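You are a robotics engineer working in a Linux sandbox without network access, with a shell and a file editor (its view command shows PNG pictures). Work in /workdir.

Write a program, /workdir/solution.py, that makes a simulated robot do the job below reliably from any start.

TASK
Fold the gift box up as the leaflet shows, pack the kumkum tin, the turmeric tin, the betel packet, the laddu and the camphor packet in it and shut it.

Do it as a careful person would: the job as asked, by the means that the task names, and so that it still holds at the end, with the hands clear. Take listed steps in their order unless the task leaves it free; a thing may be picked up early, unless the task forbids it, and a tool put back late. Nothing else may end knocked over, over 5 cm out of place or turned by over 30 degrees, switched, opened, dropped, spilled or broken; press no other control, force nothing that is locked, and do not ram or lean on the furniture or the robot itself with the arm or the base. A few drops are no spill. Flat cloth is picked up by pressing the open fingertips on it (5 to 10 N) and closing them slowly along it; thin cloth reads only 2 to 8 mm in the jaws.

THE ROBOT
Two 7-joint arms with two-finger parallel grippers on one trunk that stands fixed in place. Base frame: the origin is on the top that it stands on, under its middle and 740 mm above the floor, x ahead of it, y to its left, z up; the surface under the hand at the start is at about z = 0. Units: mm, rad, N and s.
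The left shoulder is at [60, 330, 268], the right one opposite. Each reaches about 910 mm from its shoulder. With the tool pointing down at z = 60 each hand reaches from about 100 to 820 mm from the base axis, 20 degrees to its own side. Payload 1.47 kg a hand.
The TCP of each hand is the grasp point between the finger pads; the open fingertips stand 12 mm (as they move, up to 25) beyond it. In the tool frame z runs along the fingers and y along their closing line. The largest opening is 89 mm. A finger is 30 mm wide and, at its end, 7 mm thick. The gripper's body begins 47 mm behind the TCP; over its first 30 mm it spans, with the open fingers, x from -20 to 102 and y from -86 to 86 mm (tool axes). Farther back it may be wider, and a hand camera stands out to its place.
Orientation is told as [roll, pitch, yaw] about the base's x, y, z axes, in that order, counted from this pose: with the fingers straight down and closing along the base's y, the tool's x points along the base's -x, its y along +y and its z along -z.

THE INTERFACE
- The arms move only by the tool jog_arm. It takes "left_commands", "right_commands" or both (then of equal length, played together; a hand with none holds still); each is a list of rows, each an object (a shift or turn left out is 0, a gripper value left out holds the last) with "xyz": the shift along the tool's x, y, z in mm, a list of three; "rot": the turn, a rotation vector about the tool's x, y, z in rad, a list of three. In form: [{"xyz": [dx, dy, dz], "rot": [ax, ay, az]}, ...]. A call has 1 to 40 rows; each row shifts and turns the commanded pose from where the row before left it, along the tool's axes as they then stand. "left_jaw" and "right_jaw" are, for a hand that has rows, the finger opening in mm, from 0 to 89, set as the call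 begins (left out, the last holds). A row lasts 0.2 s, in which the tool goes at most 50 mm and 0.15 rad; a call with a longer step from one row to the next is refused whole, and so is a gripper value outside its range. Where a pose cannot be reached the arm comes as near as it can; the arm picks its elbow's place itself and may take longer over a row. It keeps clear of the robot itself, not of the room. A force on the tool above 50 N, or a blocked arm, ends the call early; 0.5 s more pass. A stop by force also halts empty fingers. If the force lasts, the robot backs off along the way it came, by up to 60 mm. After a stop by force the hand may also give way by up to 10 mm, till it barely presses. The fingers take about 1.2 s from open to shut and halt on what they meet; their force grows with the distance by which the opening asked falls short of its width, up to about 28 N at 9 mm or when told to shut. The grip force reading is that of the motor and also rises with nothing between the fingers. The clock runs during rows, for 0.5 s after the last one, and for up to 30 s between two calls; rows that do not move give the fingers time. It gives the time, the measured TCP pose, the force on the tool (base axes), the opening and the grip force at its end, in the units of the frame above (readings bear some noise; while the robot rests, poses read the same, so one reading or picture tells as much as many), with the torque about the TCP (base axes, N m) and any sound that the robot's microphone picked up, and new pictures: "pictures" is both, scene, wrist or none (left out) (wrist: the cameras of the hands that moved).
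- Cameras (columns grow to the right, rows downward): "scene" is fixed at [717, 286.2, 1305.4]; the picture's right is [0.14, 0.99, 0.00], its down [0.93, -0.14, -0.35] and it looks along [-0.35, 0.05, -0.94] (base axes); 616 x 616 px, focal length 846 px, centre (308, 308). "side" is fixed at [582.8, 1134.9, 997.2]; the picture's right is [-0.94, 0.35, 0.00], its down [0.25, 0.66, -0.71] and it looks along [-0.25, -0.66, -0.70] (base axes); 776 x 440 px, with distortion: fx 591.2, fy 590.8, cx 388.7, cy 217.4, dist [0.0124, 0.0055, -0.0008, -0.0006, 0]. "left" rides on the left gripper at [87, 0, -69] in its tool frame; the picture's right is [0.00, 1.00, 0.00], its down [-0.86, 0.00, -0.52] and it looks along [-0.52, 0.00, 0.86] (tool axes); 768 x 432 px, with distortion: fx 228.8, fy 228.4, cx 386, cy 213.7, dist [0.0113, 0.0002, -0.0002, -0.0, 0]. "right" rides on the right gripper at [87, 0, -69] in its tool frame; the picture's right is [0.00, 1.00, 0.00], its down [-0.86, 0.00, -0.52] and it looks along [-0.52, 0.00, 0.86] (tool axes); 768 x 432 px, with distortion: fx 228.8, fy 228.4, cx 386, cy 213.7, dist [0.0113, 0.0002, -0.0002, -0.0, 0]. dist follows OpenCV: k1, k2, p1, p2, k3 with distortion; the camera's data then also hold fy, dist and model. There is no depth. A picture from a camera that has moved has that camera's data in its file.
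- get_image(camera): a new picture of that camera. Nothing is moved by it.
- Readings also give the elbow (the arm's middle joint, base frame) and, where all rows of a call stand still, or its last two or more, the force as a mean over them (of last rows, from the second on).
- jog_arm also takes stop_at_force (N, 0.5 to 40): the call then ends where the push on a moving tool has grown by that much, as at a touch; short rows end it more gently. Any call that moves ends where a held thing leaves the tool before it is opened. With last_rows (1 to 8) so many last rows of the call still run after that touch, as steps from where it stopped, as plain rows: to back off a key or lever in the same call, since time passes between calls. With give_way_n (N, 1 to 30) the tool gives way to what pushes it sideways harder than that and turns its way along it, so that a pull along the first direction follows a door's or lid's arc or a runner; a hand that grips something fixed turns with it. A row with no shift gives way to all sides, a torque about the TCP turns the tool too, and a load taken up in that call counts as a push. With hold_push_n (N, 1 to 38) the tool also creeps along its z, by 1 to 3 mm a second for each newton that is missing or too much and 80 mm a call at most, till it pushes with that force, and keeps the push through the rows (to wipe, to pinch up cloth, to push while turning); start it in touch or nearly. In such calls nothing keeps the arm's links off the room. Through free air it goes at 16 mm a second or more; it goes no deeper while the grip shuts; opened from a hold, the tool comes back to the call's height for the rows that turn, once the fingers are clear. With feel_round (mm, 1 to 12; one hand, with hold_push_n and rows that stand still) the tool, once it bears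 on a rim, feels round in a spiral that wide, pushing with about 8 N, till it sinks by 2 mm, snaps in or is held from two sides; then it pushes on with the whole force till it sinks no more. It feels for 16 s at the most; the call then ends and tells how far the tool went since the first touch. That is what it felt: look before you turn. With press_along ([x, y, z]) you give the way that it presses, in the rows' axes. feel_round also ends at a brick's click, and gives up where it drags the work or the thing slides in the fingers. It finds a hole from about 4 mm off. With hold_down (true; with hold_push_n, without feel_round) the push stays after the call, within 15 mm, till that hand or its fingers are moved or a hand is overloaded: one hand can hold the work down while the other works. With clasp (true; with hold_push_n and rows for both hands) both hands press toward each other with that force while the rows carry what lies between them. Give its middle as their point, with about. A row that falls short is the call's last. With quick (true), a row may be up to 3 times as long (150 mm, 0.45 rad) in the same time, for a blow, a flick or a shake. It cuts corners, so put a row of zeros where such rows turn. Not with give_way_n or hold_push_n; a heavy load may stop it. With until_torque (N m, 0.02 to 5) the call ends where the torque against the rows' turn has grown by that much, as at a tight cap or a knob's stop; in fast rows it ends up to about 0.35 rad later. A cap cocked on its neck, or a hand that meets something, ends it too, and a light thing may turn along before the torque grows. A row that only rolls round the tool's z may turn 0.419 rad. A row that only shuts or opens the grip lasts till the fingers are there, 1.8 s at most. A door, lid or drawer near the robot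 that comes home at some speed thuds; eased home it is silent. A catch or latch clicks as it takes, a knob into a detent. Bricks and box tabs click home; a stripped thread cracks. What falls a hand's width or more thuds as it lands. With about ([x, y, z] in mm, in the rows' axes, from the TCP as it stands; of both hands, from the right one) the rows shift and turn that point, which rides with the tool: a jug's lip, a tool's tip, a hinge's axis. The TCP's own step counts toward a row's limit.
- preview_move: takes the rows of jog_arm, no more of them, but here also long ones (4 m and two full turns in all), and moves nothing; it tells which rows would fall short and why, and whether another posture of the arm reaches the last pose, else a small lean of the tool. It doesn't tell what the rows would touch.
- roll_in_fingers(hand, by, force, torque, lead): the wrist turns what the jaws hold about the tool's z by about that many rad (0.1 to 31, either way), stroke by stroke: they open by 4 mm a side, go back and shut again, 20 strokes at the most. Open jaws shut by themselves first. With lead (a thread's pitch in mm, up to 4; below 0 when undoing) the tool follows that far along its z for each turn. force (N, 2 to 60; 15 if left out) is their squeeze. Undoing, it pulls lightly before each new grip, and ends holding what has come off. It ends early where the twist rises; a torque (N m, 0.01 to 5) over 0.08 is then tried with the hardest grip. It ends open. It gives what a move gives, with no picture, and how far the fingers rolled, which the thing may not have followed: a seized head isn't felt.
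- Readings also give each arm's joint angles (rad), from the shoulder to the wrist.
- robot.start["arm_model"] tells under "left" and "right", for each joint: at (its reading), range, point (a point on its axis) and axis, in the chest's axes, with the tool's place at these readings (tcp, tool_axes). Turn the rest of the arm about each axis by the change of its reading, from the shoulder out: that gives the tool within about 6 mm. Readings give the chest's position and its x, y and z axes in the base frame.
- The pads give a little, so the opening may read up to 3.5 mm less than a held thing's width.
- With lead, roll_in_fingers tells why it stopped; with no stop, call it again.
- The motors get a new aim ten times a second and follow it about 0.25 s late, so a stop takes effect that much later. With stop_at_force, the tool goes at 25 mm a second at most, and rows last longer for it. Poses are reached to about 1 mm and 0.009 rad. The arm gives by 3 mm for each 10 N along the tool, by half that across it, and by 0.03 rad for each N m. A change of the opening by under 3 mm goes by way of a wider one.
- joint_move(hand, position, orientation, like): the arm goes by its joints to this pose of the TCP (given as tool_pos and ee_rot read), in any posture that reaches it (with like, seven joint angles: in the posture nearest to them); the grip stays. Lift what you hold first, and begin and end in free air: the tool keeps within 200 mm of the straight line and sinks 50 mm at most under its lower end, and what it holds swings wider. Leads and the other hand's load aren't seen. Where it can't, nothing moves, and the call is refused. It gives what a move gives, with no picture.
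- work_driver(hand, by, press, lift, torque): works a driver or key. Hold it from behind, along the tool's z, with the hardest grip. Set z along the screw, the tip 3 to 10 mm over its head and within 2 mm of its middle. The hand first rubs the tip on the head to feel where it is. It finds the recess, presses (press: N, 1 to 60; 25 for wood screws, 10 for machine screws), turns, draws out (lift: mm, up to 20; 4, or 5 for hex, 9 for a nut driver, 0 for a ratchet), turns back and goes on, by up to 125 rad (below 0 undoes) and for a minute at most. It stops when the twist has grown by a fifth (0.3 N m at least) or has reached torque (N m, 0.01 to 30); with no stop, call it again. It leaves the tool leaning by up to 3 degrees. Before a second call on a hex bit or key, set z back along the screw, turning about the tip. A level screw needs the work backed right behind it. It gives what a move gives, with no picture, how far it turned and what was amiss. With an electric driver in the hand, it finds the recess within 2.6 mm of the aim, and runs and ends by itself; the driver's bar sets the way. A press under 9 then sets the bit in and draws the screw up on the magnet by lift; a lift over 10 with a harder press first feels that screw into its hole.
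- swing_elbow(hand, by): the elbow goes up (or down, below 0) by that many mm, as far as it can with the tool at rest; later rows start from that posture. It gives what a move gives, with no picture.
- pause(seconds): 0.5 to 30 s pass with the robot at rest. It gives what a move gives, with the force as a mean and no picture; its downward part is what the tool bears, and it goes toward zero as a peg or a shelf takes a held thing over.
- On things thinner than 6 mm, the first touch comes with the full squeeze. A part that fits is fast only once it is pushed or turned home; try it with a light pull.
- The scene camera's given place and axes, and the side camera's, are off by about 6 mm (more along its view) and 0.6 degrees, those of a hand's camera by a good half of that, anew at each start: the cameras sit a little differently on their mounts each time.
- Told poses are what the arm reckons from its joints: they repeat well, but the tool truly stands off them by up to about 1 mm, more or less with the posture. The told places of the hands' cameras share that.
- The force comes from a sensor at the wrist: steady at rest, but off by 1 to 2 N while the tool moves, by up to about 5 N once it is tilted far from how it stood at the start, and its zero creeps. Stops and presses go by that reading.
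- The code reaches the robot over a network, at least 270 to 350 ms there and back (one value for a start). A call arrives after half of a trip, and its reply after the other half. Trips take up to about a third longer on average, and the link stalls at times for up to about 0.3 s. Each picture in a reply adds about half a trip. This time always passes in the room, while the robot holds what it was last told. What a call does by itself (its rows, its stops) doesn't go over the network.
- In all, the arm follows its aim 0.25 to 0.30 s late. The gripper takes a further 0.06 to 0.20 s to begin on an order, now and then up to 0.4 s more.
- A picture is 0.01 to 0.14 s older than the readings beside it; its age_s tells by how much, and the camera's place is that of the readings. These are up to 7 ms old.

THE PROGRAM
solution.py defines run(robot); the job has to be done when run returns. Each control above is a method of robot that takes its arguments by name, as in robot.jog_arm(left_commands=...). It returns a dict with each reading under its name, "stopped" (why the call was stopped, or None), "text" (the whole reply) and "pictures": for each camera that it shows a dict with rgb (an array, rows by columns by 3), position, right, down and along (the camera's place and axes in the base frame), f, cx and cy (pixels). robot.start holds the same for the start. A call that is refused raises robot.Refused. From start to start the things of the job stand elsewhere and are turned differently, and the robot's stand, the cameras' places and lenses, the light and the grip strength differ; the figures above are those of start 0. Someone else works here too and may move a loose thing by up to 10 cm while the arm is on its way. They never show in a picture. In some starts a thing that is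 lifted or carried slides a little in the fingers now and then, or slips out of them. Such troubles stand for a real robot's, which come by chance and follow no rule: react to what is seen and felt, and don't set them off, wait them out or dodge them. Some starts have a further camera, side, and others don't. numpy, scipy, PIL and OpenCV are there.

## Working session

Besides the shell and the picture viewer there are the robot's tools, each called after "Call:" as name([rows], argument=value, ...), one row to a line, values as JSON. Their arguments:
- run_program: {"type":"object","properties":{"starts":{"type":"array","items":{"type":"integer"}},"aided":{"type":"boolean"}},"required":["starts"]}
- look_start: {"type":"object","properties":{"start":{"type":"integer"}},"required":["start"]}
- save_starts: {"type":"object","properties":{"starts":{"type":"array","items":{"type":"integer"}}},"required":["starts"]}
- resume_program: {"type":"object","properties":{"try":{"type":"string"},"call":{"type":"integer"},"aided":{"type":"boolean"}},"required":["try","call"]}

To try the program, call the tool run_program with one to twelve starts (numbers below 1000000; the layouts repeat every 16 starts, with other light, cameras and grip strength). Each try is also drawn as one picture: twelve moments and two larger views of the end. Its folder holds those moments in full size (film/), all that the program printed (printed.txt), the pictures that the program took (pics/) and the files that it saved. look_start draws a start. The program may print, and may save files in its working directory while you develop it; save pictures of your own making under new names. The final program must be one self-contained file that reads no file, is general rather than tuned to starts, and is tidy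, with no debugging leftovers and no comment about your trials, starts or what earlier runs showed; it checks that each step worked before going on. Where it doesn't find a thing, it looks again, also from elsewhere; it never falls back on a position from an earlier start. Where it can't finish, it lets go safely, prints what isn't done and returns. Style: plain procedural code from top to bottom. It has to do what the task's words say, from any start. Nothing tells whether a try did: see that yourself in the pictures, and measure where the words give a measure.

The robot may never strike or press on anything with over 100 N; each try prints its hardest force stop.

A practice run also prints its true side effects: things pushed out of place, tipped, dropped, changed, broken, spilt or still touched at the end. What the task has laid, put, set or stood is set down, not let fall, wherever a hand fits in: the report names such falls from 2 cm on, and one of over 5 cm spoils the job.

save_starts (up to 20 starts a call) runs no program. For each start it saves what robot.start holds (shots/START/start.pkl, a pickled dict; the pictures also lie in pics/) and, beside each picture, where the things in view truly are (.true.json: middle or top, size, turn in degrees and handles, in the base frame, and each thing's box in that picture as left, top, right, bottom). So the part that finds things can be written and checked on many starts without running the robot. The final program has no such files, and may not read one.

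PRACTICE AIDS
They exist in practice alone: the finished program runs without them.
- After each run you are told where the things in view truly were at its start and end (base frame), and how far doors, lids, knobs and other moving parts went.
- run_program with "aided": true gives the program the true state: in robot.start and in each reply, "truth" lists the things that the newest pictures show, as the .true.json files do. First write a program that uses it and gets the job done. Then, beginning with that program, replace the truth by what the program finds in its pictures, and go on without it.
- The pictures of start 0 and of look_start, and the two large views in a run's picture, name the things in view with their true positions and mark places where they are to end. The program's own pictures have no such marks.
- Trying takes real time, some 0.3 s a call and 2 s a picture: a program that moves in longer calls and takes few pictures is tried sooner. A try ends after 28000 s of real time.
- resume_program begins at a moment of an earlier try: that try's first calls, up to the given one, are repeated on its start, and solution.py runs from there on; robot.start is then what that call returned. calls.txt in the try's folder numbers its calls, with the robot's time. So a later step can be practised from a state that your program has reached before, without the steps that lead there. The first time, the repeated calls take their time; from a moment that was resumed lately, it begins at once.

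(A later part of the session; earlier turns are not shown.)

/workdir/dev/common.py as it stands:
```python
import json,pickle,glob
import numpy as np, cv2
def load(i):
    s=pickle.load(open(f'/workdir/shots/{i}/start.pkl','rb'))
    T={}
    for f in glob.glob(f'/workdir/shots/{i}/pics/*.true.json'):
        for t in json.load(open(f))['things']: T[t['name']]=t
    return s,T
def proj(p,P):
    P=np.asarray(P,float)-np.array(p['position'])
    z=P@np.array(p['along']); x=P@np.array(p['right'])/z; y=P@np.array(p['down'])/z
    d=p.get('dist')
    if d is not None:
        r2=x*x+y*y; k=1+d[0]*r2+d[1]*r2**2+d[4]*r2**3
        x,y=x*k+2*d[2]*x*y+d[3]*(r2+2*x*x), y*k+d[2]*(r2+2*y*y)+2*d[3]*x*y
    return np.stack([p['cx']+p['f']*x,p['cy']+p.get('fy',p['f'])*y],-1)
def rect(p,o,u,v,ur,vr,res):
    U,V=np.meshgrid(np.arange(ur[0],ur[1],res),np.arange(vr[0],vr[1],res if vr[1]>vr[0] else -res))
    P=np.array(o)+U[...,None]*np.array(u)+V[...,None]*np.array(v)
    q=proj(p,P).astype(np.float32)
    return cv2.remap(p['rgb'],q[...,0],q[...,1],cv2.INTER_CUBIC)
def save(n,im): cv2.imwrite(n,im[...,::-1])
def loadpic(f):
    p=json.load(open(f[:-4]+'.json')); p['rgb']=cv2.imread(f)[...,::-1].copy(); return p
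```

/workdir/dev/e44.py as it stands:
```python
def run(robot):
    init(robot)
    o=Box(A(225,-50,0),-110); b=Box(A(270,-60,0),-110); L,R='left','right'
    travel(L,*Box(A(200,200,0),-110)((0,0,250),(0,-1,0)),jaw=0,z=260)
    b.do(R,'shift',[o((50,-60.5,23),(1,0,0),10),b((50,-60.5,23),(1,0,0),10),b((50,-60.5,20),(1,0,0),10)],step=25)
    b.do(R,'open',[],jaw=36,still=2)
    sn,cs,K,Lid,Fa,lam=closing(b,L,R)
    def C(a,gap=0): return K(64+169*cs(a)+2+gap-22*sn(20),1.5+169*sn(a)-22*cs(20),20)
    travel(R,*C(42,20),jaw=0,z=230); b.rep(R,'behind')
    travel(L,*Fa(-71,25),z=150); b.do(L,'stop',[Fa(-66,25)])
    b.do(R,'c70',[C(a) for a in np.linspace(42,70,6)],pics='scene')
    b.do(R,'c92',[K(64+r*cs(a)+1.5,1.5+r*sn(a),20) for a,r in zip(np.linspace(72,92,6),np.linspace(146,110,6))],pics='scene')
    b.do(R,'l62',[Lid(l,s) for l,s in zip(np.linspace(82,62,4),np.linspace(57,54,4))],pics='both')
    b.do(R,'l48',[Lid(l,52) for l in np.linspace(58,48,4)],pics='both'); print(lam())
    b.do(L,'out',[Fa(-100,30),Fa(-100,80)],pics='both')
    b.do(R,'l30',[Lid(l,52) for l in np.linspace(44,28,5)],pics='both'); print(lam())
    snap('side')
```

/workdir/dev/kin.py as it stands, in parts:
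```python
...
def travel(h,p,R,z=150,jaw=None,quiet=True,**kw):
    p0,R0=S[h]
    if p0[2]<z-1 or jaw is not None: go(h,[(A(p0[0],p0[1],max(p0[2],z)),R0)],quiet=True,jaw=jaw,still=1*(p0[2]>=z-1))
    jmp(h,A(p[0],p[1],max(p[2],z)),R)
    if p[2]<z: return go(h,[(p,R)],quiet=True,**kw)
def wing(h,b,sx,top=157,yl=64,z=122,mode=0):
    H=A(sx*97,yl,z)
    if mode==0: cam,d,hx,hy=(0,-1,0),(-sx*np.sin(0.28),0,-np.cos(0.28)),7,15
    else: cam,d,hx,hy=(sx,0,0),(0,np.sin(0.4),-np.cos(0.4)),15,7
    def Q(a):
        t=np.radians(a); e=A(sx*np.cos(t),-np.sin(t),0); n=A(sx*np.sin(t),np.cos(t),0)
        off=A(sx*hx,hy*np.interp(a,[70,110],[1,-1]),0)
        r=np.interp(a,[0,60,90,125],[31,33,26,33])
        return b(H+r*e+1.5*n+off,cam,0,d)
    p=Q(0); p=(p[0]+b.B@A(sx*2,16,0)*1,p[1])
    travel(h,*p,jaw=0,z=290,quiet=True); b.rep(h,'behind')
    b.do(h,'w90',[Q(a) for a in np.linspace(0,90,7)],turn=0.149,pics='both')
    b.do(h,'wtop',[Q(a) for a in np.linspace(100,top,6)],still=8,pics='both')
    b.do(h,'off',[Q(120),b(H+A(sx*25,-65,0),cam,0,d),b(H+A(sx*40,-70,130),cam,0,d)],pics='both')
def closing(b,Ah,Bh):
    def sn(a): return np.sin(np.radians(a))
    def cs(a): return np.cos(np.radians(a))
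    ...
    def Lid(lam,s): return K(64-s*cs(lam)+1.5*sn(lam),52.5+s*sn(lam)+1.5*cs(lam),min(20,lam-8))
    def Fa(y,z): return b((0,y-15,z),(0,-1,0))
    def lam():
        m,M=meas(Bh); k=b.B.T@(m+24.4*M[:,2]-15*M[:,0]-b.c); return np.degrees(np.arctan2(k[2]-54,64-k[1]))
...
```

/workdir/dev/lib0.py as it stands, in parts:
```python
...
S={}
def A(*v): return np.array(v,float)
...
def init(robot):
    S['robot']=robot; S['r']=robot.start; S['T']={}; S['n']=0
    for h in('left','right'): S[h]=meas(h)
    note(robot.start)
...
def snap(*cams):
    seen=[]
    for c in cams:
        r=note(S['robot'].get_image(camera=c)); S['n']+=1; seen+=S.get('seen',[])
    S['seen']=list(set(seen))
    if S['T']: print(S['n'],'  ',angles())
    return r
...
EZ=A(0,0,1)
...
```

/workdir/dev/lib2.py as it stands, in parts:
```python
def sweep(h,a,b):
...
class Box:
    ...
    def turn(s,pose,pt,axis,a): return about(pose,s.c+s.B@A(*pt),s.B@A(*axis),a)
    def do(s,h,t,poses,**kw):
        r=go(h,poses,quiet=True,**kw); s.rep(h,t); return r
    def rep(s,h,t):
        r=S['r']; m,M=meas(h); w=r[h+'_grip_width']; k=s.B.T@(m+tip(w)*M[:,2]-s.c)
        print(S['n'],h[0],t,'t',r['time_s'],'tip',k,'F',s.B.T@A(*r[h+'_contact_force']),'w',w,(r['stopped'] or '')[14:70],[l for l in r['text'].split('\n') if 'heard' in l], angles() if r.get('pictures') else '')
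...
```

Call:
resume_program(try="064_start6", call=204, aided=true)

```text
start 6: the program ran to its end; ended at 550 s after 17 calls; force stops 0; side effects: gift box flap is still touched; picture: runs/065_start6/film.png
truly, at the start (base frame, mm): gift box middle [587.0, 462.0, 2.0], turned -127.0 degrees; kumkum tin middle [439.0, 122.0, 19.0], turned 19.0 degrees; gift box inside top [588.0, 461.0, 3.0], turned -127.0 degrees; turmeric tin middle [507.0, 169.0, 19.0], turned 23.0 degrees; betel packet middle [360.0, 256.0, 19.0], turned 31.0 degrees; laddu middle [435.0, 211.0, 24.0], turned 27.0 degrees; camphor packet middle [434.0, 302.0, 19.0], turned 35.0 degrees; gift box right front ear middle [439.0, 415.0, 2.0], turned to -0.0 degrees (shut 90.0, open 0.0); gift box inner wall middle [470.0, 551.0, 2.0], turned to -0.0 degrees (shut 90.0, open 0.0); gift box wall top middle [492.0, 534.0, 2.0], turned to -0.0 degrees (shut 90.0, open 0.0); gift box front wall middle [515.0, 516.0, 2.0], turned to -0.0 degrees (shut 90.0, open 0.0); gift box right side middle [510.0, 361.0, 2.0], turned to 0.0 degrees (shut 90.0, open 0.0); gift box left front ear middle [592.0, 618.0, 2.0], turned to -0.0 degrees (shut 90.0, open 0.0); gift box leaflet middle [459.0, 803.0, 133.0], turned 36.0 degrees; purple felt board middle [435.0, 211.0, 5.0], turned 29.0 degrees; gift box right back ear middle [582.0, 307.0, 2.0], turned to 0.0 degrees (shut 90.0, open 0.0)
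truly, at the end (base frame, mm): gift box middle [160.0, -22.0, 2.0], turned -110.0 degrees; kumkum tin middle [442.0, 126.0, 19.0], turned 20.0 degrees; gift box inside top [162.0, -22.0, 3.0], turned -110.0 degrees; turmeric tin middle [509.0, 174.0, 19.0], turned 24.0 degrees; betel packet middle [361.0, 259.0, 19.0], turned 32.0 degrees; laddu middle [437.0, 215.0, 24.0], turned 28.0 degrees; camphor packet middle [434.0, 306.0, 19.0], turned 36.0 degrees; gift box lid middle [280.0, -65.0, 91.0], turned to 13.6 degrees (shut 90.0, open 0.0); gift box lid flap middle [301.0, -73.0, 162.0], turned to 46.9 degrees (shut 90.0, open 0.0); gift box wall top middle [103.0, -1.0, 53.0], turned to 85.7 degrees (shut 90.0, open 0.0); gift box inner wall middle [106.0, -2.0, 28.0], turned to 93.5 degrees (shut 90.0, open 0.0); gift box front wall middle [100.0, 0.0, 27.0], turned to 89.4 degrees (shut 90.0, open 0.0); gift box back wall middle [237.0, -49.0, 20.0], turned to 47.3 degrees (shut 90.0, open 0.0); gift box left lid wing middle [300.0, 35.0, 102.0], turned to 78.3 degrees (shut 90.0, open 0.0); gift box right lid wing middle [232.0, -153.0, 102.0], turned to 84.9 degrees (shut 90.0, open 0.0); gift box left back ear middle [244.0, 26.0, 28.0], turned to 86.0 degrees (shut 90.0, open 0.0)
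truly, parts that move: gift box right front ear turns from 90 (shut) to 0 (open) degrees: -0 at the start, -0 to -0 on the way, -0 at the end; gift box inner wall turns from 90 (shut) to 0 (open) degrees: -0 at the start, -0 to 94.3 on the way, 93.5 at the end; gift box wall top turns from 90 (shut) to 0 (open) degrees: -0 at the start, -0 to 86.3 on the way, 85.7 at the end; gift box front wall turns from 90 (shut) to 0 (open) degrees: -0 at the start, -0 to 90.1 on the way, 89.4 at the end; gift box right side turns from 90 (shut) to 0 (open) degrees: 0 at the start, 0 to 89.6 on the way, 89.5 at the end; gift box left front ear turns from 90 (shut) to 0 (open) degrees: -0 at the start, -0 to 89.6 on the way, 89.6 at the end; gift box right back ear turns from 90 (shut) to 0 (open) degrees: 0 at the start, 0 to 89.2 on the way, 85.5 at the end; gift box lid flap turns from 90 (shut) to 0 (open) degrees: 0.8 at the start, -2.9 to 113.8 on the way, 46.9 at the end
2 jm left dt 6.2 [ 33.7 -39.9   9.5] [  42.9  -60.8   -0.   152.9    0.    87.9 -157.1] [  51.6  -49.5   -6.6  147.    -2.7   81.2 -115.9] stopped (left hand): the arm was blocked (upper arm on something outside); the commanded pose is now the measured one
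3 r shift t 522.1 tip [ 50.  -60.4  19.9] F [-0.8  0.7 -0.3] w 9.8  [] 
4 r open t 524.0 tip [ 50.  -60.6  20.5] F [-0.4  0.6 -0.2] w 35.5  [] 
6 jm right dt 4.9 [0.2 0.1 0.3] [ 18.3  11.4   0.  101.4  12.3  83.3  35.1] [ 19.1  11.4  -0.9 101.4  12.3  83.3  35.2] None
7 r behind t 532.3 tip [ -0.7 218.4  89.3] F [1.1 1.5 0. ] w 0.0  [] 
8 jm left dt 1.9 [-0.2 -0.2 -0.2] [  70.3  -10.4   -0.   141.8    0.    48.5 -129.7] [  68.2  -10.3    2.1  141.8    0.7   48.5 -130.3] None
10 l stop t 536.7 tip [ -0.4 -81.6  25. ] F [ 0.  -0.4  0. ] w 0.0  [] 
11 r c70 t 538.8 tip [  0.2 129.6 134.7] F [ 1.1  1.5 -0.2] w 0.0  [] box [269.0, -61.0, 2.0] yaw -110.0 tilt 0 | fw=90 iw=93 lfe=90 llw=78 ls=89 l=9 lf=58 rlw=85 wt=86
12 r c92 t 541.0 tip [ -0.3  76.1 106.8] F [0.6 2.9 0.6] w 0.0  [] box [269.0, -60.0, 2.0] yaw -110.0 tilt 0 | bw=85 fw=90 iw=93 lfe=90 llw=78 l=12 lf=58 rlw=85 wt=86
13 r l62 t 542.8 tip [-0.9 55.8 97.9] F [0.6 5.6 2.7] w 0.0  [] box [268.0, -60.0, 2.0] yaw -110.0 tilt 0 | bw=90 fw=90 iw=93 lfe=90 llw=78 l=23 lf=58 rlw=85 wt=86
14 r l48 t 544.7 tip [-1.9 48.2 92. ] F [1.7 6.2 9.4] w 0.0  [] box [268.0, -59.0, 2.0] yaw -110.0 tilt 0 | bw=90 fw=90 iw=94 lfe=90 llw=78 l=32 lf=25 rlw=85 wt=86
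55.26797654081034
15 l out t 546.5 tip [   0.3 -114.8   80.1] F [-0.3 -0.1 -0.5] w 0.0  [] box [192.0, -33.0, 2.0] yaw -110.0 tilt 0 | bw=56 fw=90 iw=94 lbe=87 llw=78 l=14 lf=46 rlw=85 wt=86
16 r l30 t 548.6 tip [-0.2 32.5 73.1] F [ 1.1  1.6 -0.1] w 0.0  [] box [160.0, -22.0, 2.0] yaw -110.0 tilt 0 | bw=47 fw=89 iw=94 lbe=86 llw=78 l=14 lf=47 rlw=85 wt=86
28.04085268186644
17    box [160.0, -22.0, 2.0] yaw -110.0 tilt 0 | bw=47 fw=89 iw=94 lbe=86 llw=78 l=14 lf=47 rlw=85 wt=86
```

```bash
cd /workdir; python3 - <<'EOF'
s=open('dev/kin.py').read()
s=s.replace("def Fa(y,z): return b((0,y-15,z),(0,-1,0))","def Fa(y,z,l=0): return b((0,y-15*cs(l),z-15*sn(l)),(0,-1,0),0,(0,sn(l),-cs(l)))")
open('dev/kin.py','w').write(s)
s=open('dev/e44.py').read()
s=s.replace("A(200,200,0),-110)((0,0,250),(0,-1,0))","A(350,130,0),-110)((0,0,250),(-1,0,0))")
s=s.replace("travel(L,*Fa(-71,25),z=150); b.do(L,'stop',[Fa(-66,25)])","travel(L,*Fa(-72,40,25),z=150); b.do(L,'stop',[Fa(-66,40,25)])")
s=s[:s.index("    b.do(R,'l48'")]+'''    b.do(R,'l48',[Lid(l,52) for l in np.linspace(58,48,4)],pics='both'); print(lam())
    b.do(R,'l38',[Lid(l,52) for l in np.linspace(45,38,3)],pics='both'); print(lam())
    b.do(R,'l30',[Lid(l,52) for l in np.linspace(35,27,3)],pics='both'); print(lam())
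    b.do(L,'out',[Fa(-100,45,25),Fa(-100,80)],pics='both')
    snap('side')
'''
open('dev/e44.py','w').write(s)
EOF
cat dev/lib0.py dev/lib1.py dev/lib2.py dev/kin.py dev/e44.py > solution.py
```

```text
(no output)
```

Call:
resume_program(try="064_start6", call=204, aided=true)

```text
start 6: the program ran to its end; ended at 549 s after 17 calls; force stops 0; side effects: gift box lid is still touched; picture: runs/066_start6/film.png
truly, at the start (base frame, mm): gift box middle [587.0, 462.0, 2.0], turned -127.0 degrees; kumkum tin middle [439.0, 122.0, 19.0], turned 19.0 degrees; gift box inside top [588.0, 461.0, 3.0], turned -127.0 degrees; turmeric tin middle [507.0, 169.0, 19.0], turned 23.0 degrees; betel packet middle [360.0, 256.0, 19.0], turned 31.0 degrees; laddu middle [435.0, 211.0, 24.0], turned 27.0 degrees; camphor packet middle [434.0, 302.0, 19.0], turned 35.0 degrees; gift box right front ear middle [439.0, 415.0, 2.0], turned to -0.0 degrees (shut 90.0, open 0.0); gift box inner wall middle [470.0, 551.0, 2.0], turned to -0.0 degrees (shut 90.0, open 0.0); gift box wall top middle [492.0, 534.0, 2.0], turned to -0.0 degrees (shut 90.0, open 0.0); gift box front wall middle [515.0, 516.0, 2.0], turned to -0.0 degrees (shut 90.0, open 0.0); gift box right side middle [510.0, 361.0, 2.0], turned to 0.0 degrees (shut 90.0, open 0.0); gift box left front ear middle [592.0, 618.0, 2.0], turned to -0.0 degrees (shut 90.0, open 0.0); gift box leaflet middle [459.0, 803.0, 133.0], turned 36.0 degrees; purple felt board middle [435.0, 211.0, 5.0], turned 29.0 degrees; gift box right back ear middle [582.0, 307.0, 2.0], turned to 0.0 degrees (shut 90.0, open 0.0)
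truly, at the end (base frame, mm): gift box middle [246.0, -51.0, 2.0], turned -110.0 degrees; kumkum tin middle [442.0, 126.0, 19.0], turned 20.0 degrees; turmeric tin middle [509.0, 174.0, 19.0], turned 24.0 degrees; betel packet middle [361.0, 259.0, 19.0], turned 32.0 degrees; laddu middle [437.0, 215.0, 24.0], turned 28.0 degrees; camphor packet middle [434.0, 306.0, 19.0], turned 36.0 degrees; gift box wall top middle [189.0, -31.0, 53.0], turned to 85.7 degrees (shut 90.0, open 0.0); gift box lid middle [270.0, -60.0, 98.0], turned to 39.1 degrees (shut 90.0, open 0.0); gift box front wall middle [185.0, -30.0, 27.0], turned to 89.4 degrees (shut 90.0, open 0.0); gift box inner wall middle [192.0, -32.0, 28.0], turned to 93.5 degrees (shut 90.0, open 0.0); gift box back wall middle [306.0, -73.0, 27.0], turned to 90.6 degrees (shut 90.0, open 0.0); gift box lid flap middle [215.0, -40.0, 140.0], turned to 58.1 degrees (shut 90.0, open 0.0); gift box left back ear middle [327.0, -3.0, 28.0], turned to 92.1 degrees (shut 90.0, open 0.0); gift box right back ear middle [277.0, -141.0, 27.0], turned to 92.5 degrees (shut 90.0, open 0.0); gift box right lid wing middle [221.0, -148.0, 88.0], turned to 84.9 degrees (shut 90.0, open 0.0); gift box left lid wing middle [290.0, 40.0, 89.0], turned to 76.6 degrees (shut 90.0, open 0.0)
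truly, parts that move: gift box right front ear turns from 90 (shut) to 0 (open) degrees: -0 at the start, -0 to 89.6 on the way, 89.6 at the end; gift box inner wall turns from 90 (shut) to 0 (open) degrees: -0 at the start, -0 to 94.3 on the way, 93.5 at the end; gift box wall top turns from 90 (shut) to 0 (open) degrees: -0 at the start, -0 to 86.2 on the way, 85.7 at the end; gift box front wall turns from 90 (shut) to 0 (open) degrees: -0 at the start, -0 to 89.5 on the way, 89.4 at the end; gift box right side turns from 90 (shut) to 0 (open) degrees: 0 at the start, 0 to 89.5 on the way, 89.5 at the end; gift box left front ear turns from 90 (shut) to 0 (open) degrees: -0 at the start, -0 to 89.6 on the way, 89.6 at the end; gift box right back ear turns from 90 (shut) to 0 (open) degrees: 0 at the start, 0 to 93.7 on the way, 92.5 at the end; gift box lid flap turns from 90 (shut) to 0 (open) degrees: 58.1 at the start, 58.1 to 58.1 on the way, 58.1 at the end
2 jm left dt 2.1 [-0.4  0.4 -0.2] [ 34.6 -24.4  -0.  132.9   0.   71.5 104.6] [ 34.6 -24.6   0.  133.2   0.   71.2 104.6] None
3 r shift t 518.0 tip [ 49.6 -60.5  20. ] F [-0.1  0.6 -0.5] w 9.8  [] 
4 r open t 519.8 tip [ 49.7 -60.6  20.4] F [-0.5  0.6  0.4] w 35.5  [] 
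6 jm right dt 5.2 [0.3 0.1 0.1] [ 18.3  11.4   0.  101.4  12.3  83.3  35.1] [ 18.1  11.5   0.1 101.3  12.4  83.4  35.1] None
7 r behind t 528.2 tip [  0.3 218.   88.6] F [ 0.7  1.  -0.2] w 0.0  [] 
8 jm left dt 4.9 [-0.5  0.5 -0.5] [ 79.6 -18.3  -0.  153.7 -37.   37.3 -91.9] [ 77.9 -18.4   1.7 154.1 -36.5  36.5 -92.4] None
10 l stop t 535.6 tip [ -0.5 -80.2  33.9] F [0.  0.  0.1] w 0.0  [] 
11 r c70 t 537.9 tip [ -0.3 130.  134.5] F [ 1.3  1.6 -0.4] w 0.0  [] box [270.0, -60.0, 3.0] yaw -110.0 tilt 1 | fw=90 iw=93 lfe=90 llw=78 l=9 lf=58 rfe=90 rlw=85 wt=86
12 r c92 t 540.1 tip [  0.   75.4 106.2] F [0.9 1.9 0.1] w 0.0  [] box [269.0, -60.0, 2.0] yaw -110.0 tilt 0 | bw=85 fw=90 iw=93 lfe=90 l=12 lf=58 rfe=90 rlw=85 wt=86
13 r l62 t 541.9 tip [-0.1 55.1 97. ] F [0.7 3.8 2.2] w 0.0  [] box [269.0, -60.0, 2.0] yaw -110.0 tilt 0 | bw=90 fw=90 iw=93 lfe=90 llw=78 l=24 lf=58 rlw=85 wt=86
14 r l48 t 543.9 tip [-0.5 44.9 88.2] F [0.7 3.2 2.3] w 0.0  [] box [269.0, -60.0, 2.0] yaw -110.0 tilt 0 | bw=90 fw=90 iw=93 lbe=90 lfe=90 l=39 lf=58 rlw=85 wt=86
49.98317795920587
15 r l38 t 545.7 tip [-1.1 42.8 86.9] F [ 4.8  7.5 13.6] w 0.0  [] box [269.0, -59.0, 2.0] yaw -110.0 tilt 0 | bw=91 fw=90 iw=93 lbe=90 lfe=90 l=41 lf=58 rbe=90 wt=86
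47.28158269639906
16 r l30 t 547.7 tip [-2.4 42.9 86. ] F [ 8.5 13.6 27.1] w 0.0  [] box [268.0, -59.0, 1.0] yaw -110.0 tilt 0 | bw=91 fw=90 iw=93 lbe=94 lfe=90 l=41 lf=58 rbe=94 wt=86
46.33395567416144
SHORT [ -0.5   0.3 -45. ] ["left hand out of reach, approached as far as the arm can: row 1 (row 1: the arm would meet the robot's body; short by 9.0 mm and 0.0 rad)", "left joints allow a turn about the tool's z of: [1.745, 0.0]"] [1.255, -0.058, 0.117, 2.721, -1.011, 0.431, -1.194]
```

```bash
cd /workdir; cat > dev/e45.py <<'EOF'
def run(robot):
    init(robot); snap('left')
    b=Box(); g=Box(A(285,-65,0),-110); L,R='left','right'
    cam=(-1,0,0)
    travel(L,*b((-50,-60.5,20),cam,10),jaw=40,z=120,quiet=True)
    b.do(L,'pinch',[],jaw=0,still=2)
    p0=g((-50,-60.5,20),cam,10)
    g.do(L,'move',[b((-50,-60.5,23),cam,10)]+sweep(L,b((-50,-60.5,23),cam,10),g((-50,-60.5,23),cam,10))+[p0],step=25,turn=0.1)
    b=g
    b.do(L,'pitch',[b.turn(p0,(0,64,0),(-1,0,0),a) for a in np.linspace(0,55,8)],turn=0.149,still=5)
    b.do(L,'back',[b.turn(p0,(0,64,0),(-1,0,0),a) for a in np.linspace(55,0,8)],turn=0.149,pics='scene')
    w=50; th0=max(S['T']['gift box back wall']['now'],9)
    def E(d,over,gap=0):
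        t=np.radians(d); return b((58,64+211*np.cos(t)+gap-w/2,1.5+211*np.sin(t)-over),(1,0,0),w)
    travel(R,*E(th0,30,12),jaw=w,z=200,quiet=True); b.rep(R,'at')
    b.do(R,'up98',[E(d,np.interp(d,[th0,60],[30,20]),-1) for d in np.linspace(th0,98,16)],still=3)
    b.do(R,'deep',[E(90,22),E(90,52)],pics='none')
    b.do(R,'pinch',[b((58,64,212.5-55),(1,0,0),3)],jaw=0,still=5,step=5,pics='scene')
    b.do(L,'open',[],jaw=36,still=2)
    wing(L,b,-1,mode=1)
    travel(L,*b((-58,64,212.5-55),cam,3),jaw=36,z=275,quiet=True); b.rep(L,'at')
    b.do(L,'pinch',[],jaw=0,still=3)
    b.do(R,'open',[],jaw=30,still=2)
    b.do(R,'up',[b((58,64,250),(1,0,0),3)])
    wing(R,b,1)
    travel(R,*b((50,-72,20),(1,0,0),50),jaw=50,z=260); b.rep(R,'at')
    b.do(R,'pinch',[b((50,-60.5,20),(1,0,0),10)],jaw=0,still=2,step=3)
    b.do(L,'open',[],jaw=14,still=2)
    p0=b((-58,64,212.5-33),cam,3)
    b.do(L,'up',[p0]); b.do(L,'pinch',[],jaw=0,still=2)
    def F(y,z,l):
        p,Q=b.turn(p0,(0,64,170.5),(1,0,0),l); return p+b.B@A(0,y-64,z-170.5),Q
    def G(th,l): t=np.radians(th); return F(64+169*np.cos(t),1.5+169*np.sin(t),l)
    b.do(L,'low',[G(t,l) for t,l in zip(np.linspace(90,25,8),np.linspace(0,15,8))])
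    b.do(L,'roll',[G(t,l) for t,l in zip(np.linspace(25,22,5),np.linspace(15,48,5))],still=5)
    b.do(L,'back',[G(t,l) for t,l in zip(np.linspace(22,45,6),np.linspace(48,15,6))])
    b.do(L,'open',[],jaw=30,still=2)
    p,Q=S[L]
    b.do(L,'off',[(p-Q[:,2]*60,Q),(p-Q[:,2]*60+EZ*60,Q)],pics='both')
    travel(L,*Box(A(350,150,0),-110)((0,0,250),(-1,0,0)),jaw=0,z=260)
    b.do(R,'open',[],jaw=36,still=2)
    sn,cs,K,Lid,Fa,lam=closing(b,L,R)
    def C(a,gap=0): return K(64+169*cs(a)+2+gap-22*sn(20),1.5+169*sn(a)-22*cs(20),20)
    travel(R,*C(42,20),jaw=0,z=230); b.rep(R,'behind')
    travel(L,*Fa(-72,40,22),z=150); b.do(L,'stop',[Fa(-66,40,22)])
    b.do(R,'c70',[C(a) for a in np.linspace(42,70,6)])
    b.do(R,'c92',[K(64+r*cs(a)+1.5,1.5+r*sn(a),20) for a,r in zip(np.linspace(72,92,6),np.linspace(146,110,6))])
    b.do(R,'l62',[Lid(l,s) for l,s in zip(np.linspace(82,62,4),np.linspace(57,54,4))],pics='both')
    b.do(R,'l48',[Lid(l,52) for l in np.linspace(58,48,4)],pics='both'); print(lam())
    b.do(R,'l38',[Lid(l,52) for l in np.linspace(45,38,3)],pics='both'); print(lam())
    b.do(R,'l30',[Lid(l,52) for l in np.linspace(35,27,3)],pics='both'); print(lam())
    snap('side')
EOF
python3 - <<'EOF'
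s=open('/workdir/dev/kin.py').read()
s=s.replace("b.do(h,'w90',[Q(a) for a in np.linspace(0,90,7)],turn=0.149,pics='both')","b.do(h,'w90',[Q(a) for a in np.linspace(0,90,7)],turn=0.149)").replace("still=8,pics='both')\n    b.do(h,'off',[Q(120),b(H+A(sx*25","still=8,pics='wrist')\n    b.do(h,'off',[Q(120),b(H+A(sx*25")
open('/workdir/dev/kin.py','w').write(s)
EOF
cat dev/lib0.py dev/lib1.py dev/lib2.py dev/kin.py dev/e45.py > solution.py
```

```text
(no output)
```

Call:
resume_program(try="052_start6", call=162, aided=true)

```text
start 6: the program ran to its end; ended at 542 s after 61 calls; force stops 0; side effects: gift box front is still touched; gift box lid is still touched; picture: runs/067_start6/film.png
truly, at the start (base frame, mm): gift box middle [587.0, 462.0, 2.0], turned -127.0 degrees; kumkum tin middle [439.0, 122.0, 19.0], turned 19.0 degrees; gift box inside top [588.0, 461.0, 3.0], turned -127.0 degrees; turmeric tin middle [507.0, 169.0, 19.0], turned 23.0 degrees; betel packet middle [360.0, 256.0, 19.0], turned 31.0 degrees; laddu middle [435.0, 211.0, 24.0], turned 27.0 degrees; camphor packet middle [434.0, 302.0, 19.0], turned 35.0 degrees; gift box right front ear middle [439.0, 415.0, 2.0], turned to -0.0 degrees (shut 90.0, open 0.0); gift box inner wall middle [470.0, 551.0, 2.0], turned to -0.0 degrees (shut 90.0, open 0.0); gift box wall top middle [492.0, 534.0, 2.0], turned to -0.0 degrees (shut 90.0, open 0.0); gift box front wall middle [515.0, 516.0, 2.0], turned to -0.0 degrees (shut 90.0, open 0.0); gift box right side middle [510.0, 361.0, 2.0], turned to 0.0 degrees (shut 90.0, open 0.0); gift box left front ear middle [592.0, 618.0, 2.0], turned to -0.0 degrees (shut 90.0, open 0.0); gift box leaflet middle [459.0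, 803.0, 133.0], turned 36.0 degrees; purple felt board middle [435.0, 211.0, 5.0], turned 29.0 degrees; gift box right back ear middle [582.0, 307.0, 2.0], turned to 0.0 degrees (shut 90.0, open 0.0)
truly, at the end (base frame, mm): gift box middle [283.0, -65.0, 1.0], turned -110.0 degrees; kumkum tin middle [442.0, 126.0, 19.0], turned 20.0 degrees; gift box inside top [284.0, -66.0, 3.0], turned -110.0 degrees; turmeric tin middle [509.0, 174.0, 19.0], turned 24.0 degrees; betel packet middle [361.0, 259.0, 19.0], turned 32.0 degrees; laddu middle [437.0, 215.0, 24.0], turned 28.0 degrees; camphor packet middle [434.0, 306.0, 19.0], turned 36.0 degrees; gift box wall top middle [226.0, -45.0, 53.0], turned to 85.7 degrees (shut 90.0, open 0.0); gift box lid middle [305.0, -73.0, 97.0], turned to 40.4 degrees (shut 90.0, open 0.0); gift box front wall middle [222.0, -43.0, 27.0], turned to 90.5 degrees (shut 90.0, open 0.0); gift box inner wall middle [229.0, -46.0, 28.0], turned to 93.5 degrees (shut 90.0, open 0.0); gift box left front ear middle [250.0, 24.0, 28.0], turned to 90.5 degrees (shut 90.0, open 0.0); gift box back wall middle [342.0, -87.0, 27.0], turned to 90.9 degrees (shut 90.0, open 0.0); gift box lid flap middle [249.0, -53.0, 138.0], turned to 57.5 degrees (shut 90.0, open 0.0); gift box left back ear middle [361.0, -15.0, 27.0], turned to 98.5 degrees (shut 90.0, open 0.0); gift box left lid wing middle [325.0, 27.0, 87.0], turned to 78.8 degrees (shut 90.0, open 0.0)
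truly, parts that move: gift box right front ear turns from 90 (shut) to 0 (open) degrees: -0 at the start, -0 to 90 on the way, 89.6 at the end; gift box inner wall turns from 90 (shut) to 0 (open) degrees: -0 at the start, -0 to 94.5 on the way, 93.5 at the end; gift box wall top turns from 90 (shut) to 0 (open) degrees: -0 at the start, -0 to 93.9 on the way, 85.7 at the end; gift box front wall turns from 90 (shut) to 0 (open) degrees: -0 at the start, -0 to 90.5 on the way, 90.5 at the end; gift box right side turns from 90 (shut) to 0 (open) degrees: 0 at the start, 0 to 89.7 on the way, 89.5 at the end; gift box left front ear turns from 90 (shut) to 0 (open) degrees: -0 at the start, -0 to 90.5 on the way, 90.5 at the end; gift box right back ear turns from 90 (shut) to 0 (open) degrees: 0 at the start, 0 to 89.3 on the way, 85.6 at the end; gift box left side turns from 90 (shut) to 0 (open) degrees: 89.8 at the start, 89 to 89.8 on the way, 89 at the end
3 wt=86
35 jm right dt 7.1 [0.2 0.2 0.2] [ 60.  -39.6   0.  145.7   0.   73.9 170. ] [ 55.9 -39.7   3.2 145.7   2.2  73.9 167.7] None
36 r at t 491.7 tip [ 50.2 -71.9  20.6] F [-0.8  0.5 -0.7] w 49.9  [] 
37 r pinch t 493.8 tip [ 50.1 -60.8  20. ] F [ 0.3 -2.1  0. ] w 9.8  [] 
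38 l open t 495.2 tip [-57.8  63.6 156.6] F [ 0.4  0.5 -0.4] w 14.0  [] 
39 l up t 496.4 tip [-58.1  64.  178.9] F [-0.3  0.4 -0.7] w 14.0  [] 
40 l pinch t 498.3 tip [-58.   64.4 179.8] F [ 0.1  0.7 -0.2] w 2.7  [] 
41 l low t 500.8 tip [-57.7 214.8  82.2] F [-0.5 -0.5  1. ] w 2.7  [] 
42 l roll t 504.4 tip [-58.3 214.3  71.6] F [-1.1  2.2  2. ] w 3.1  [] 
43 l back t 506.5 tip [-57.9 181.  129.8] F [0.3 0.2 0.5] w 3.1  [] 
44 l open t 508.3 tip [-57.8 181.3 129.4] F [ 0.2  0.1 -0.1] w 30.0  [] 
45 l off t 509.9 tip [-58.5 165.6 247.3] F [ 0.   0.  -0.4] w 30.0  [] box [285.0, -66.0, 2.0] yaw -110.0 tilt 0 | bw=38 fw=90 iw=94 lfe=90 ls=89 lf=58 rbe=86 rs=90 wt=86
47 jm left dt 1.7 [0.  0.6 0.2] [ 31.8 -26.6  -0.  134.6   0.   72.  101.8] [ 33.4 -27.1  -1.4 135.1  -0.7  71.6 102.5] None
48 r open t 515.3 tip [ 50.1 -60.6  20.8] F [-0.6  0.3  0. ] w 35.5  [] 
50 jm right dt 3.8 [ 0.1 -0.3 -0.2] [17.2 13.9  0.  98.1 12.  84.3 34.3] [17.2 14.   0.  98.  11.9 84.4 34.3] None
51 r behind t 522.4 tip [ -0.3 218.9  88.9] F [ 1.3  1.2 -0.5] w 0.0  [] 
52 jm left dt 5.0 [-0.4  0.1  0.2] [ 76.1 -16.2  -0.  151.6 -31.8  36.2 -99.4] [ 75.9 -16.3   0.1 151.8 -31.9  35.9 -99.5] None
54 l stop t 529.9 tip [ -0.1 -79.9  34.9] F [-0.2 -0.2 -0.1] w 0.0  [] 
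55 r c70 t 532.0 tip [  0.  130.6 134.9] F [ 1.5  2.  -0.4] w 0.0  [] 
56 r c92 t 534.0 tip [ -0.3  76.1 107.1] F [1.3 2.5 0.1] w 0.0  [] 
57 r l62 t 535.6 tip [-0.1 55.4 97.1] F [1.9 3.6 2.4] w 0.0  [] box [283.0, -66.0, 2.0] yaw -110.0 tilt 0 | bw=90 fw=90 iw=94 lfe=90 llw=80 l=24 lf=58 rlw=83 wt=86
58 r l48 t 537.6 tip [-0.3 45.4 88.3] F [1.2 4.4 1.4] w 0.0  [] box [283.0, -66.0, 2.0] yaw -110.0 tilt 0 | bw=90 fw=90 iw=94 lbe=90 lfe=90 llw=80 l=38 lf=58 wt=86
50.378940570003174
59 r l38 t 539.3 tip [-0.9 43.5 87.1] F [ 4.4  8.4 11.5] w 0.0  [] box [283.0, -66.0, 2.0] yaw -110.0 tilt 0 | bw=91 fw=90 iw=94 lbe=90 lfe=90 llw=80 l=40 lf=58 wt=86
47.9182146606344
60 r l30 t 541.1 tip [-2.1 43.2 85.9] F [ 6.8 15.2 24. ] w 0.0  [] box [283.0, -65.0, 1.0] yaw -110.0 tilt 0 | bw=91 fw=90 iw=94 lbe=95 lfe=90 llw=79 l=40 lf=58 wt=86
46.555409284796816
61    box [283.0, -65.0, 1.0] yaw -110.0 tilt 0 | bw=91 fw=90 iw=94 lbe=98 lfe=90 llw=79 l=40 lf=58 wt=86
```

```bash
cd /workdir; head -32 runs/067_start6/printed.txt | cut -c1-230; ls runs/067_start6/pics | tail -20
```

```text
1    box [306.0, -86.0, 2.0] yaw 165.0 tilt 0 | bw=-0 fw=90 iw=85 lbe=80 ls=90 rbe=85 rfe=90 rs=90 wt=94
3 jm left dt 4.2 [ 0.   0.2 -0.1] [ 50.1  10.5  -0.  123.    0.   46.5  35.1] [ 46.8  10.6   3.4 123.   -0.9  46.4  35.5] None
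5 l pinch t 406.8 tip [-50.1 -61.2  19.7] F [-0.2 -0.5 -0.1] w 9.8  [] 
6 l move t 412.9 tip [-49.4 -60.1  20.4] F [-0.1  0.2  0.1] w 9.8  [] 
7 l pitch t 416.3 tip [-49.9  11.1 114.9] F [-0.7  1.   3.2] w 9.8  [] 
8 l back t 418.8 tip [-50.2 -60.7  20.4] F [-0.2  0.2 -0.1] w 9.8  [] box [285.0, -65.0, 3.0] yaw -110.0 tilt 1 | bw=16 fw=90 iw=93 lbe=83 ls=89 rbe=85 rfe=90 rs=90 wt=87
10 jm right dt 3.0 [-0.3 -1.5  0.2] [ 15.6  -0.1   0.  121.8   0.   58.3 125.6] [ 18.6  -0.2  -3.1 122.   -0.1  58.2 125.5] None
11 r at t 425.8 tip [ 58.2 253.3  32.1] F [-0.5  0.5  0.4] w 49.9  [] 
12 r up98 t 430.5 tip [ 58.1   9.3 191.3] F [-0.7  1.4  0.5] w 49.9  [] 
13 r deep t 431.9 tip [ 58.5  39.5 161.2] F [-0.4  1.2  0.7] w 49.9  [] 
14 r pinch t 435.0 tip [ 58.2  65.4 158.6] F [-1.3  2.3  2.7] w 3.1  [] box [285.0, -65.0, 2.0] yaw -110.0 tilt 0 | fw=90 iw=93 lbe=89 ls=89 l=8 lf=-2 rfe=90 rlw=0 wt=87
15 l open t 437.0 tip [-49.9 -60.5  20.6] F [-0.2 -0.3  0.1] w 35.5  [] 
17 jm left dt 1.8 [-0.2 -0.  -0.1] [ 42.6 -20.5  -0.  134.6 -12.2  45.3 119.6] [ 40.6 -20.6   1.8 134.8 -11.   44.9 118.8] None
18 l behind t 442.7 tip [-144.8   88.7  121.9] F [-0.3  0.6  0.4] w 0.0  [] 
19 l w90 t 444.9 tip [-115.3   37.8  121.8] F [-2.9  1.9  0.4] w 0.0  [] 
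20 l wtop t 448.6 tip [-83.4  41.1 120.5] F [-3.1 -1.7  0.4] w 0.0  [] box [270.0, -62.0, 2.0] yaw -110.0 tilt 0 | bw=74 lbe=88 lfe=90 llw=146 ls=89 l=15 lf=2 rbe=88 rlw=0
21 l off t 450.7 tip [-137.    -6.9  251.5] F [-0.2 -0.2 -0.1] w 0.0  [] box [270.0, -61.0, 2.0] yaw -110.0 tilt 0 | bw=74 lbe=88 llw=80 l=15 lf=2 rbe=89 rlw=0 rs=90 wt=86
23 jm left dt 1.8 [-0.3 -0.5 -0.4] [ 49.9  -0.7  -0.  110.    0.   70.8 119.9] [ 47.9  -0.8   2.1 110.2  -0.1  70.5 119.8] None
24 l at t 456.6 tip [-58.2  64.5 157.7] F [-0.3 -0.   0. ] w 35.9  [] 
25 l pinch t 458.8 tip [-58.2  64.3 157.2] F [-0.1  1.7 -0.2] w 3.1  [] 
26 r open t 460.7 tip [ 58.2  64.6 157.5] F [-0.7  0.4  0.1] w 30.0  [] 
27 r up t 462.3 tip [ 58.4  64.6 250.4] F [-0.7  0.3 -0.2] w 30.0  [] 
29 jm right dt 6.7 [ 0.2 -0.3  0.3] [   9.1  -47.6    0.   148.    14.7   72.1 -154.6] [   9.9  -47.4   -0.7  147.9   14.2   72.2 -154.2] None
30 r behind t 472.5 tip [137.7  96.3 122. ] F [-0.6  0.1  0.9] w 0.0  [] 
31 r w90 t 474.7 tip [107.5  39.2 121.9] F [5.2 4.  1.4] w 0.0  [] 
32 r wtop t 478.4 tip [ 75.1  34.1 121.3] F [ 2.5 -1.6  1.1] w 0.0  [] box [270.0, -58.0, 2.0] yaw -110.0 tilt 0 | bw=73 lbe=88 llw=80 l=15 lf=2 rbe=88 rfe=90 rlw=152 rs=90
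33 r off t 480.4 tip [136.9  -5.9 251.8] F [-0.7 -0.1  0.5] w 0.0  [] box [269.0, -61.0, 2.0] yaw -110.0 tilt 1 | bw=74 lbe=88 llw=80 ls=89 l=14 lf=1 rbe=89 rlw=83 wt=86
35 jm right dt 7.1 [0.2 0.2 0.2] [ 60.  -39.6   0.  145.7   0.   73.9 170. ] [ 55.9 -39.7   3.2 145.7   2.2  73.9 167.7] None
36 r at t 491.7 tip [ 50.2 -71.9  20.6] F [-0.8  0.5 -0.7] w 49.9  [] 
37 r pinch t 493.8 tip [ 50.1 -60.8  20. ] F [ 0.3 -2.1  0. ] w 9.8  [] 
38 l open t 495.2 tip [-57.8  63.6 156.6] F [ 0.4  0.5 -0.4] w 14.0  [] 
39 l up t 496.4 tip [-58.1  64.  178.9] F [-0.3  0.4 -0.7] w 14.0  [] 
260_scene.json
260_scene.png
272_right.json
272_right.png
272_scene.json
272_scene.png
273_right.json
273_right.png
273_scene.json
273_scene.png
274_right.json
274_right.png
274_scene.json
274_scene.png
275_right.json
275_right.png
275_scene.json
275_scene.png
276_side.json
276_side.png
```

```bash
cd /workdir; python3 - <<'EOF'
import sys; sys.path.insert(0,'dev')
from common import *
a=cv2.imread('runs/067_start6/pics/276_side.png'); b=cv2.imread('runs/067_start6/pics/275_scene.png'); c=cv2.imread('runs/067_start6/pics/275_right.png')
p=loadpic('runs/067_start6/pics/276_side.png'); q=proj(p,[283,-65,50]).astype(int); print(q)
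A=cv2.resize(a[max(0,q[1]-70):q[1]+60,q[0]-80:q[0]+80],None,fx=4,fy=4,interpolation=cv2.INTER_CUBIC)
p=loadpic('runs/067_start6/pics/275_scene.png'); q=proj(p,[283,-65,50]).astype(int); print(q)
B=cv2.resize(b[q[1]-80:q[1]+80,max(0,q[0]-60):q[0]+110],None,fx=4,fy=4,interpolation=cv2.INTER_CUBIC)
H=max(A.shape[0],B.shape[0]); f=lambda x:np.pad(x,((0,H-x.shape[0]),(0,0),(0,0)))
top=np.hstack([f(A),f(B)]); c=np.pad(c,((0,0),(0,max(0,top.shape[1]-768)),(0,0)))
cv2.imwrite('pics/v.png',np.vstack([top,c]))
EOF
```

```text
[243 147]
[ 78 198]
```

View /workdir/pics/v.png

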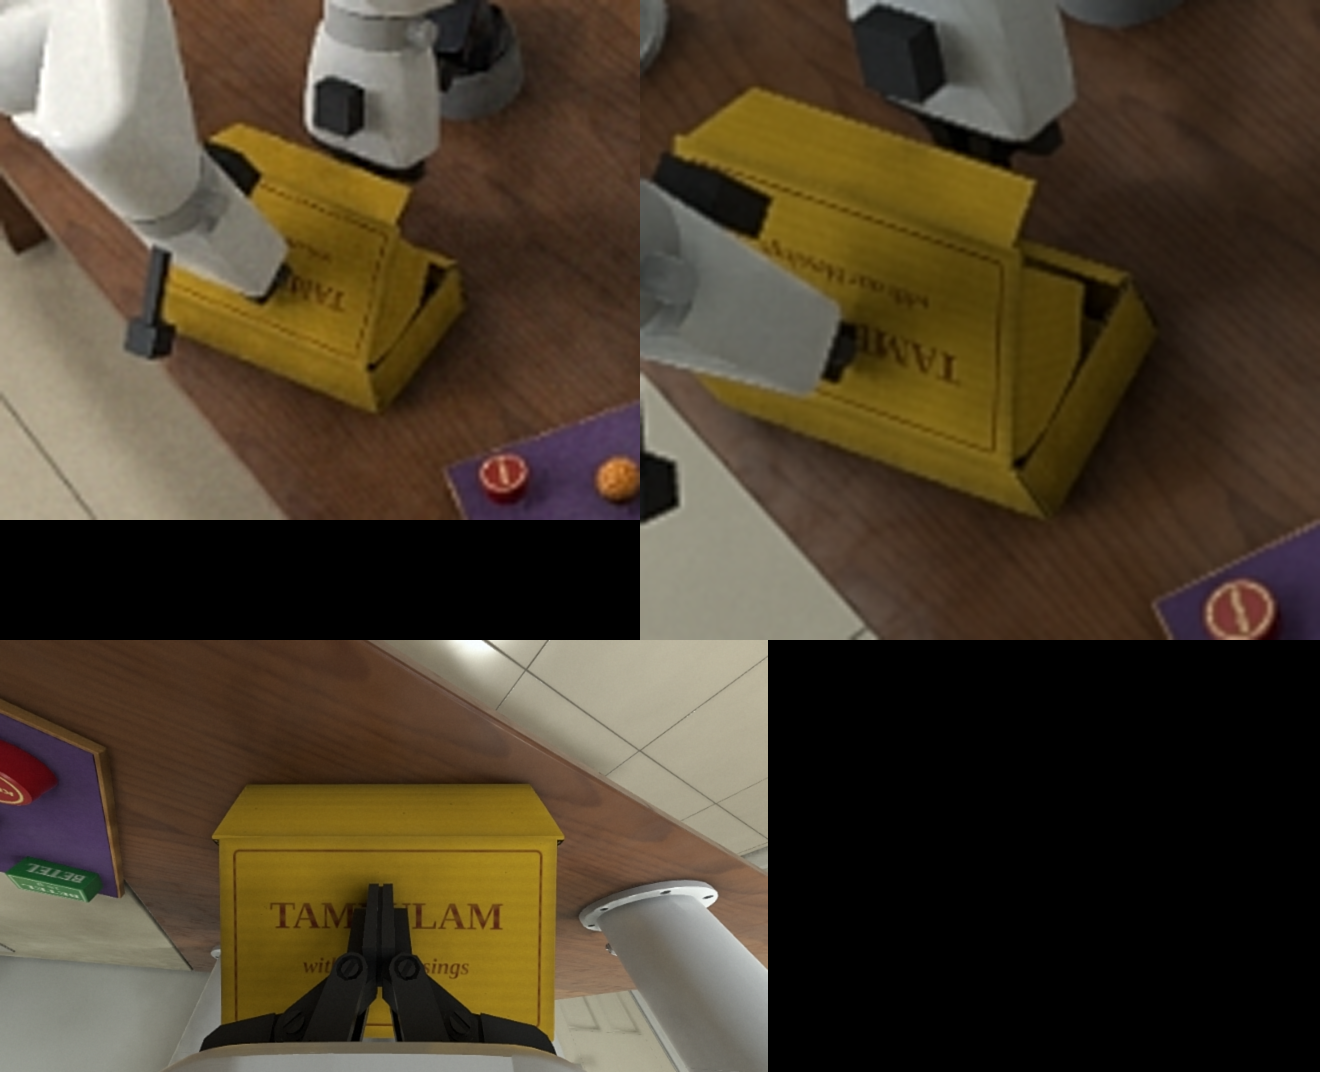

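```bash
cd /workdir; cat >> dev/kin.py <<'EOF'
def wing(h,b,sx,tops=((165,15),),yl=64,z=122,mode=0):
    H=A(sx*97,yl,z)
    if mode==0: cam,d,hx,hy=(0,-1,0),(-sx*0.28,0.17,-0.95),7,15
    else: cam,d,hx,hy=(sx,0,0),(0,np.sin(0.6),-np.cos(0.6)),15,6
    def Q(a):
        t=np.radians(a); e=A(sx*np.cos(t),-np.sin(t),0); n=A(sx*np.sin(t),np.cos(t),0)
        off=A(sx*hx,hy*np.interp(a,[70,110],[1,-1]),0)
        r=np.interp(a,[0,60,90,125],[31,33,26,33])
        return b(H+r*e+1.5*n+off,cam,0,d)
    p=Q(0); p=(p[0]+b.B@A(sx*2,16+10*mode,0)*1,p[1])
    travel(h,*p,jaw=0,z=290,quiet=True); b.rep(h,'behind')
    b.do(h,'w90',[Q(a) for a in np.linspace(0,90,7)],turn=0.149)
    for top,hold in tops:
        b.do(h,'wtop',[Q(a) for a in np.linspace(100,top,6)],still=hold,pics='wrist')
        b.do(h,'rel',[Q(120),b(H+A(sx*35,-45,0),cam,0,d)],still=3,pics='wrist')
    b.do(h,'off',[b(H+A(sx*40,-70,130),cam,0,d)])
EOF
cat > dev/e46.py <<'EOF'
def run(robot):
    init(robot)
    b=Box(A(285,-65,0),-110); L,R='left','right'
    wing(L,b,-1,mode=1,tops=((160,1),(160,20),(170,2),(170,20),(180,20)))
EOF
cat dev/lib0.py dev/lib1.py dev/lib2.py dev/kin.py dev/e46.py > solution.py; sed -n '176,178p' runs/067_start6/calls.txt
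```

```text
176 435.0 s jog_arm
177 437.0 s jog_arm
178 439.2 s jog_arm
```

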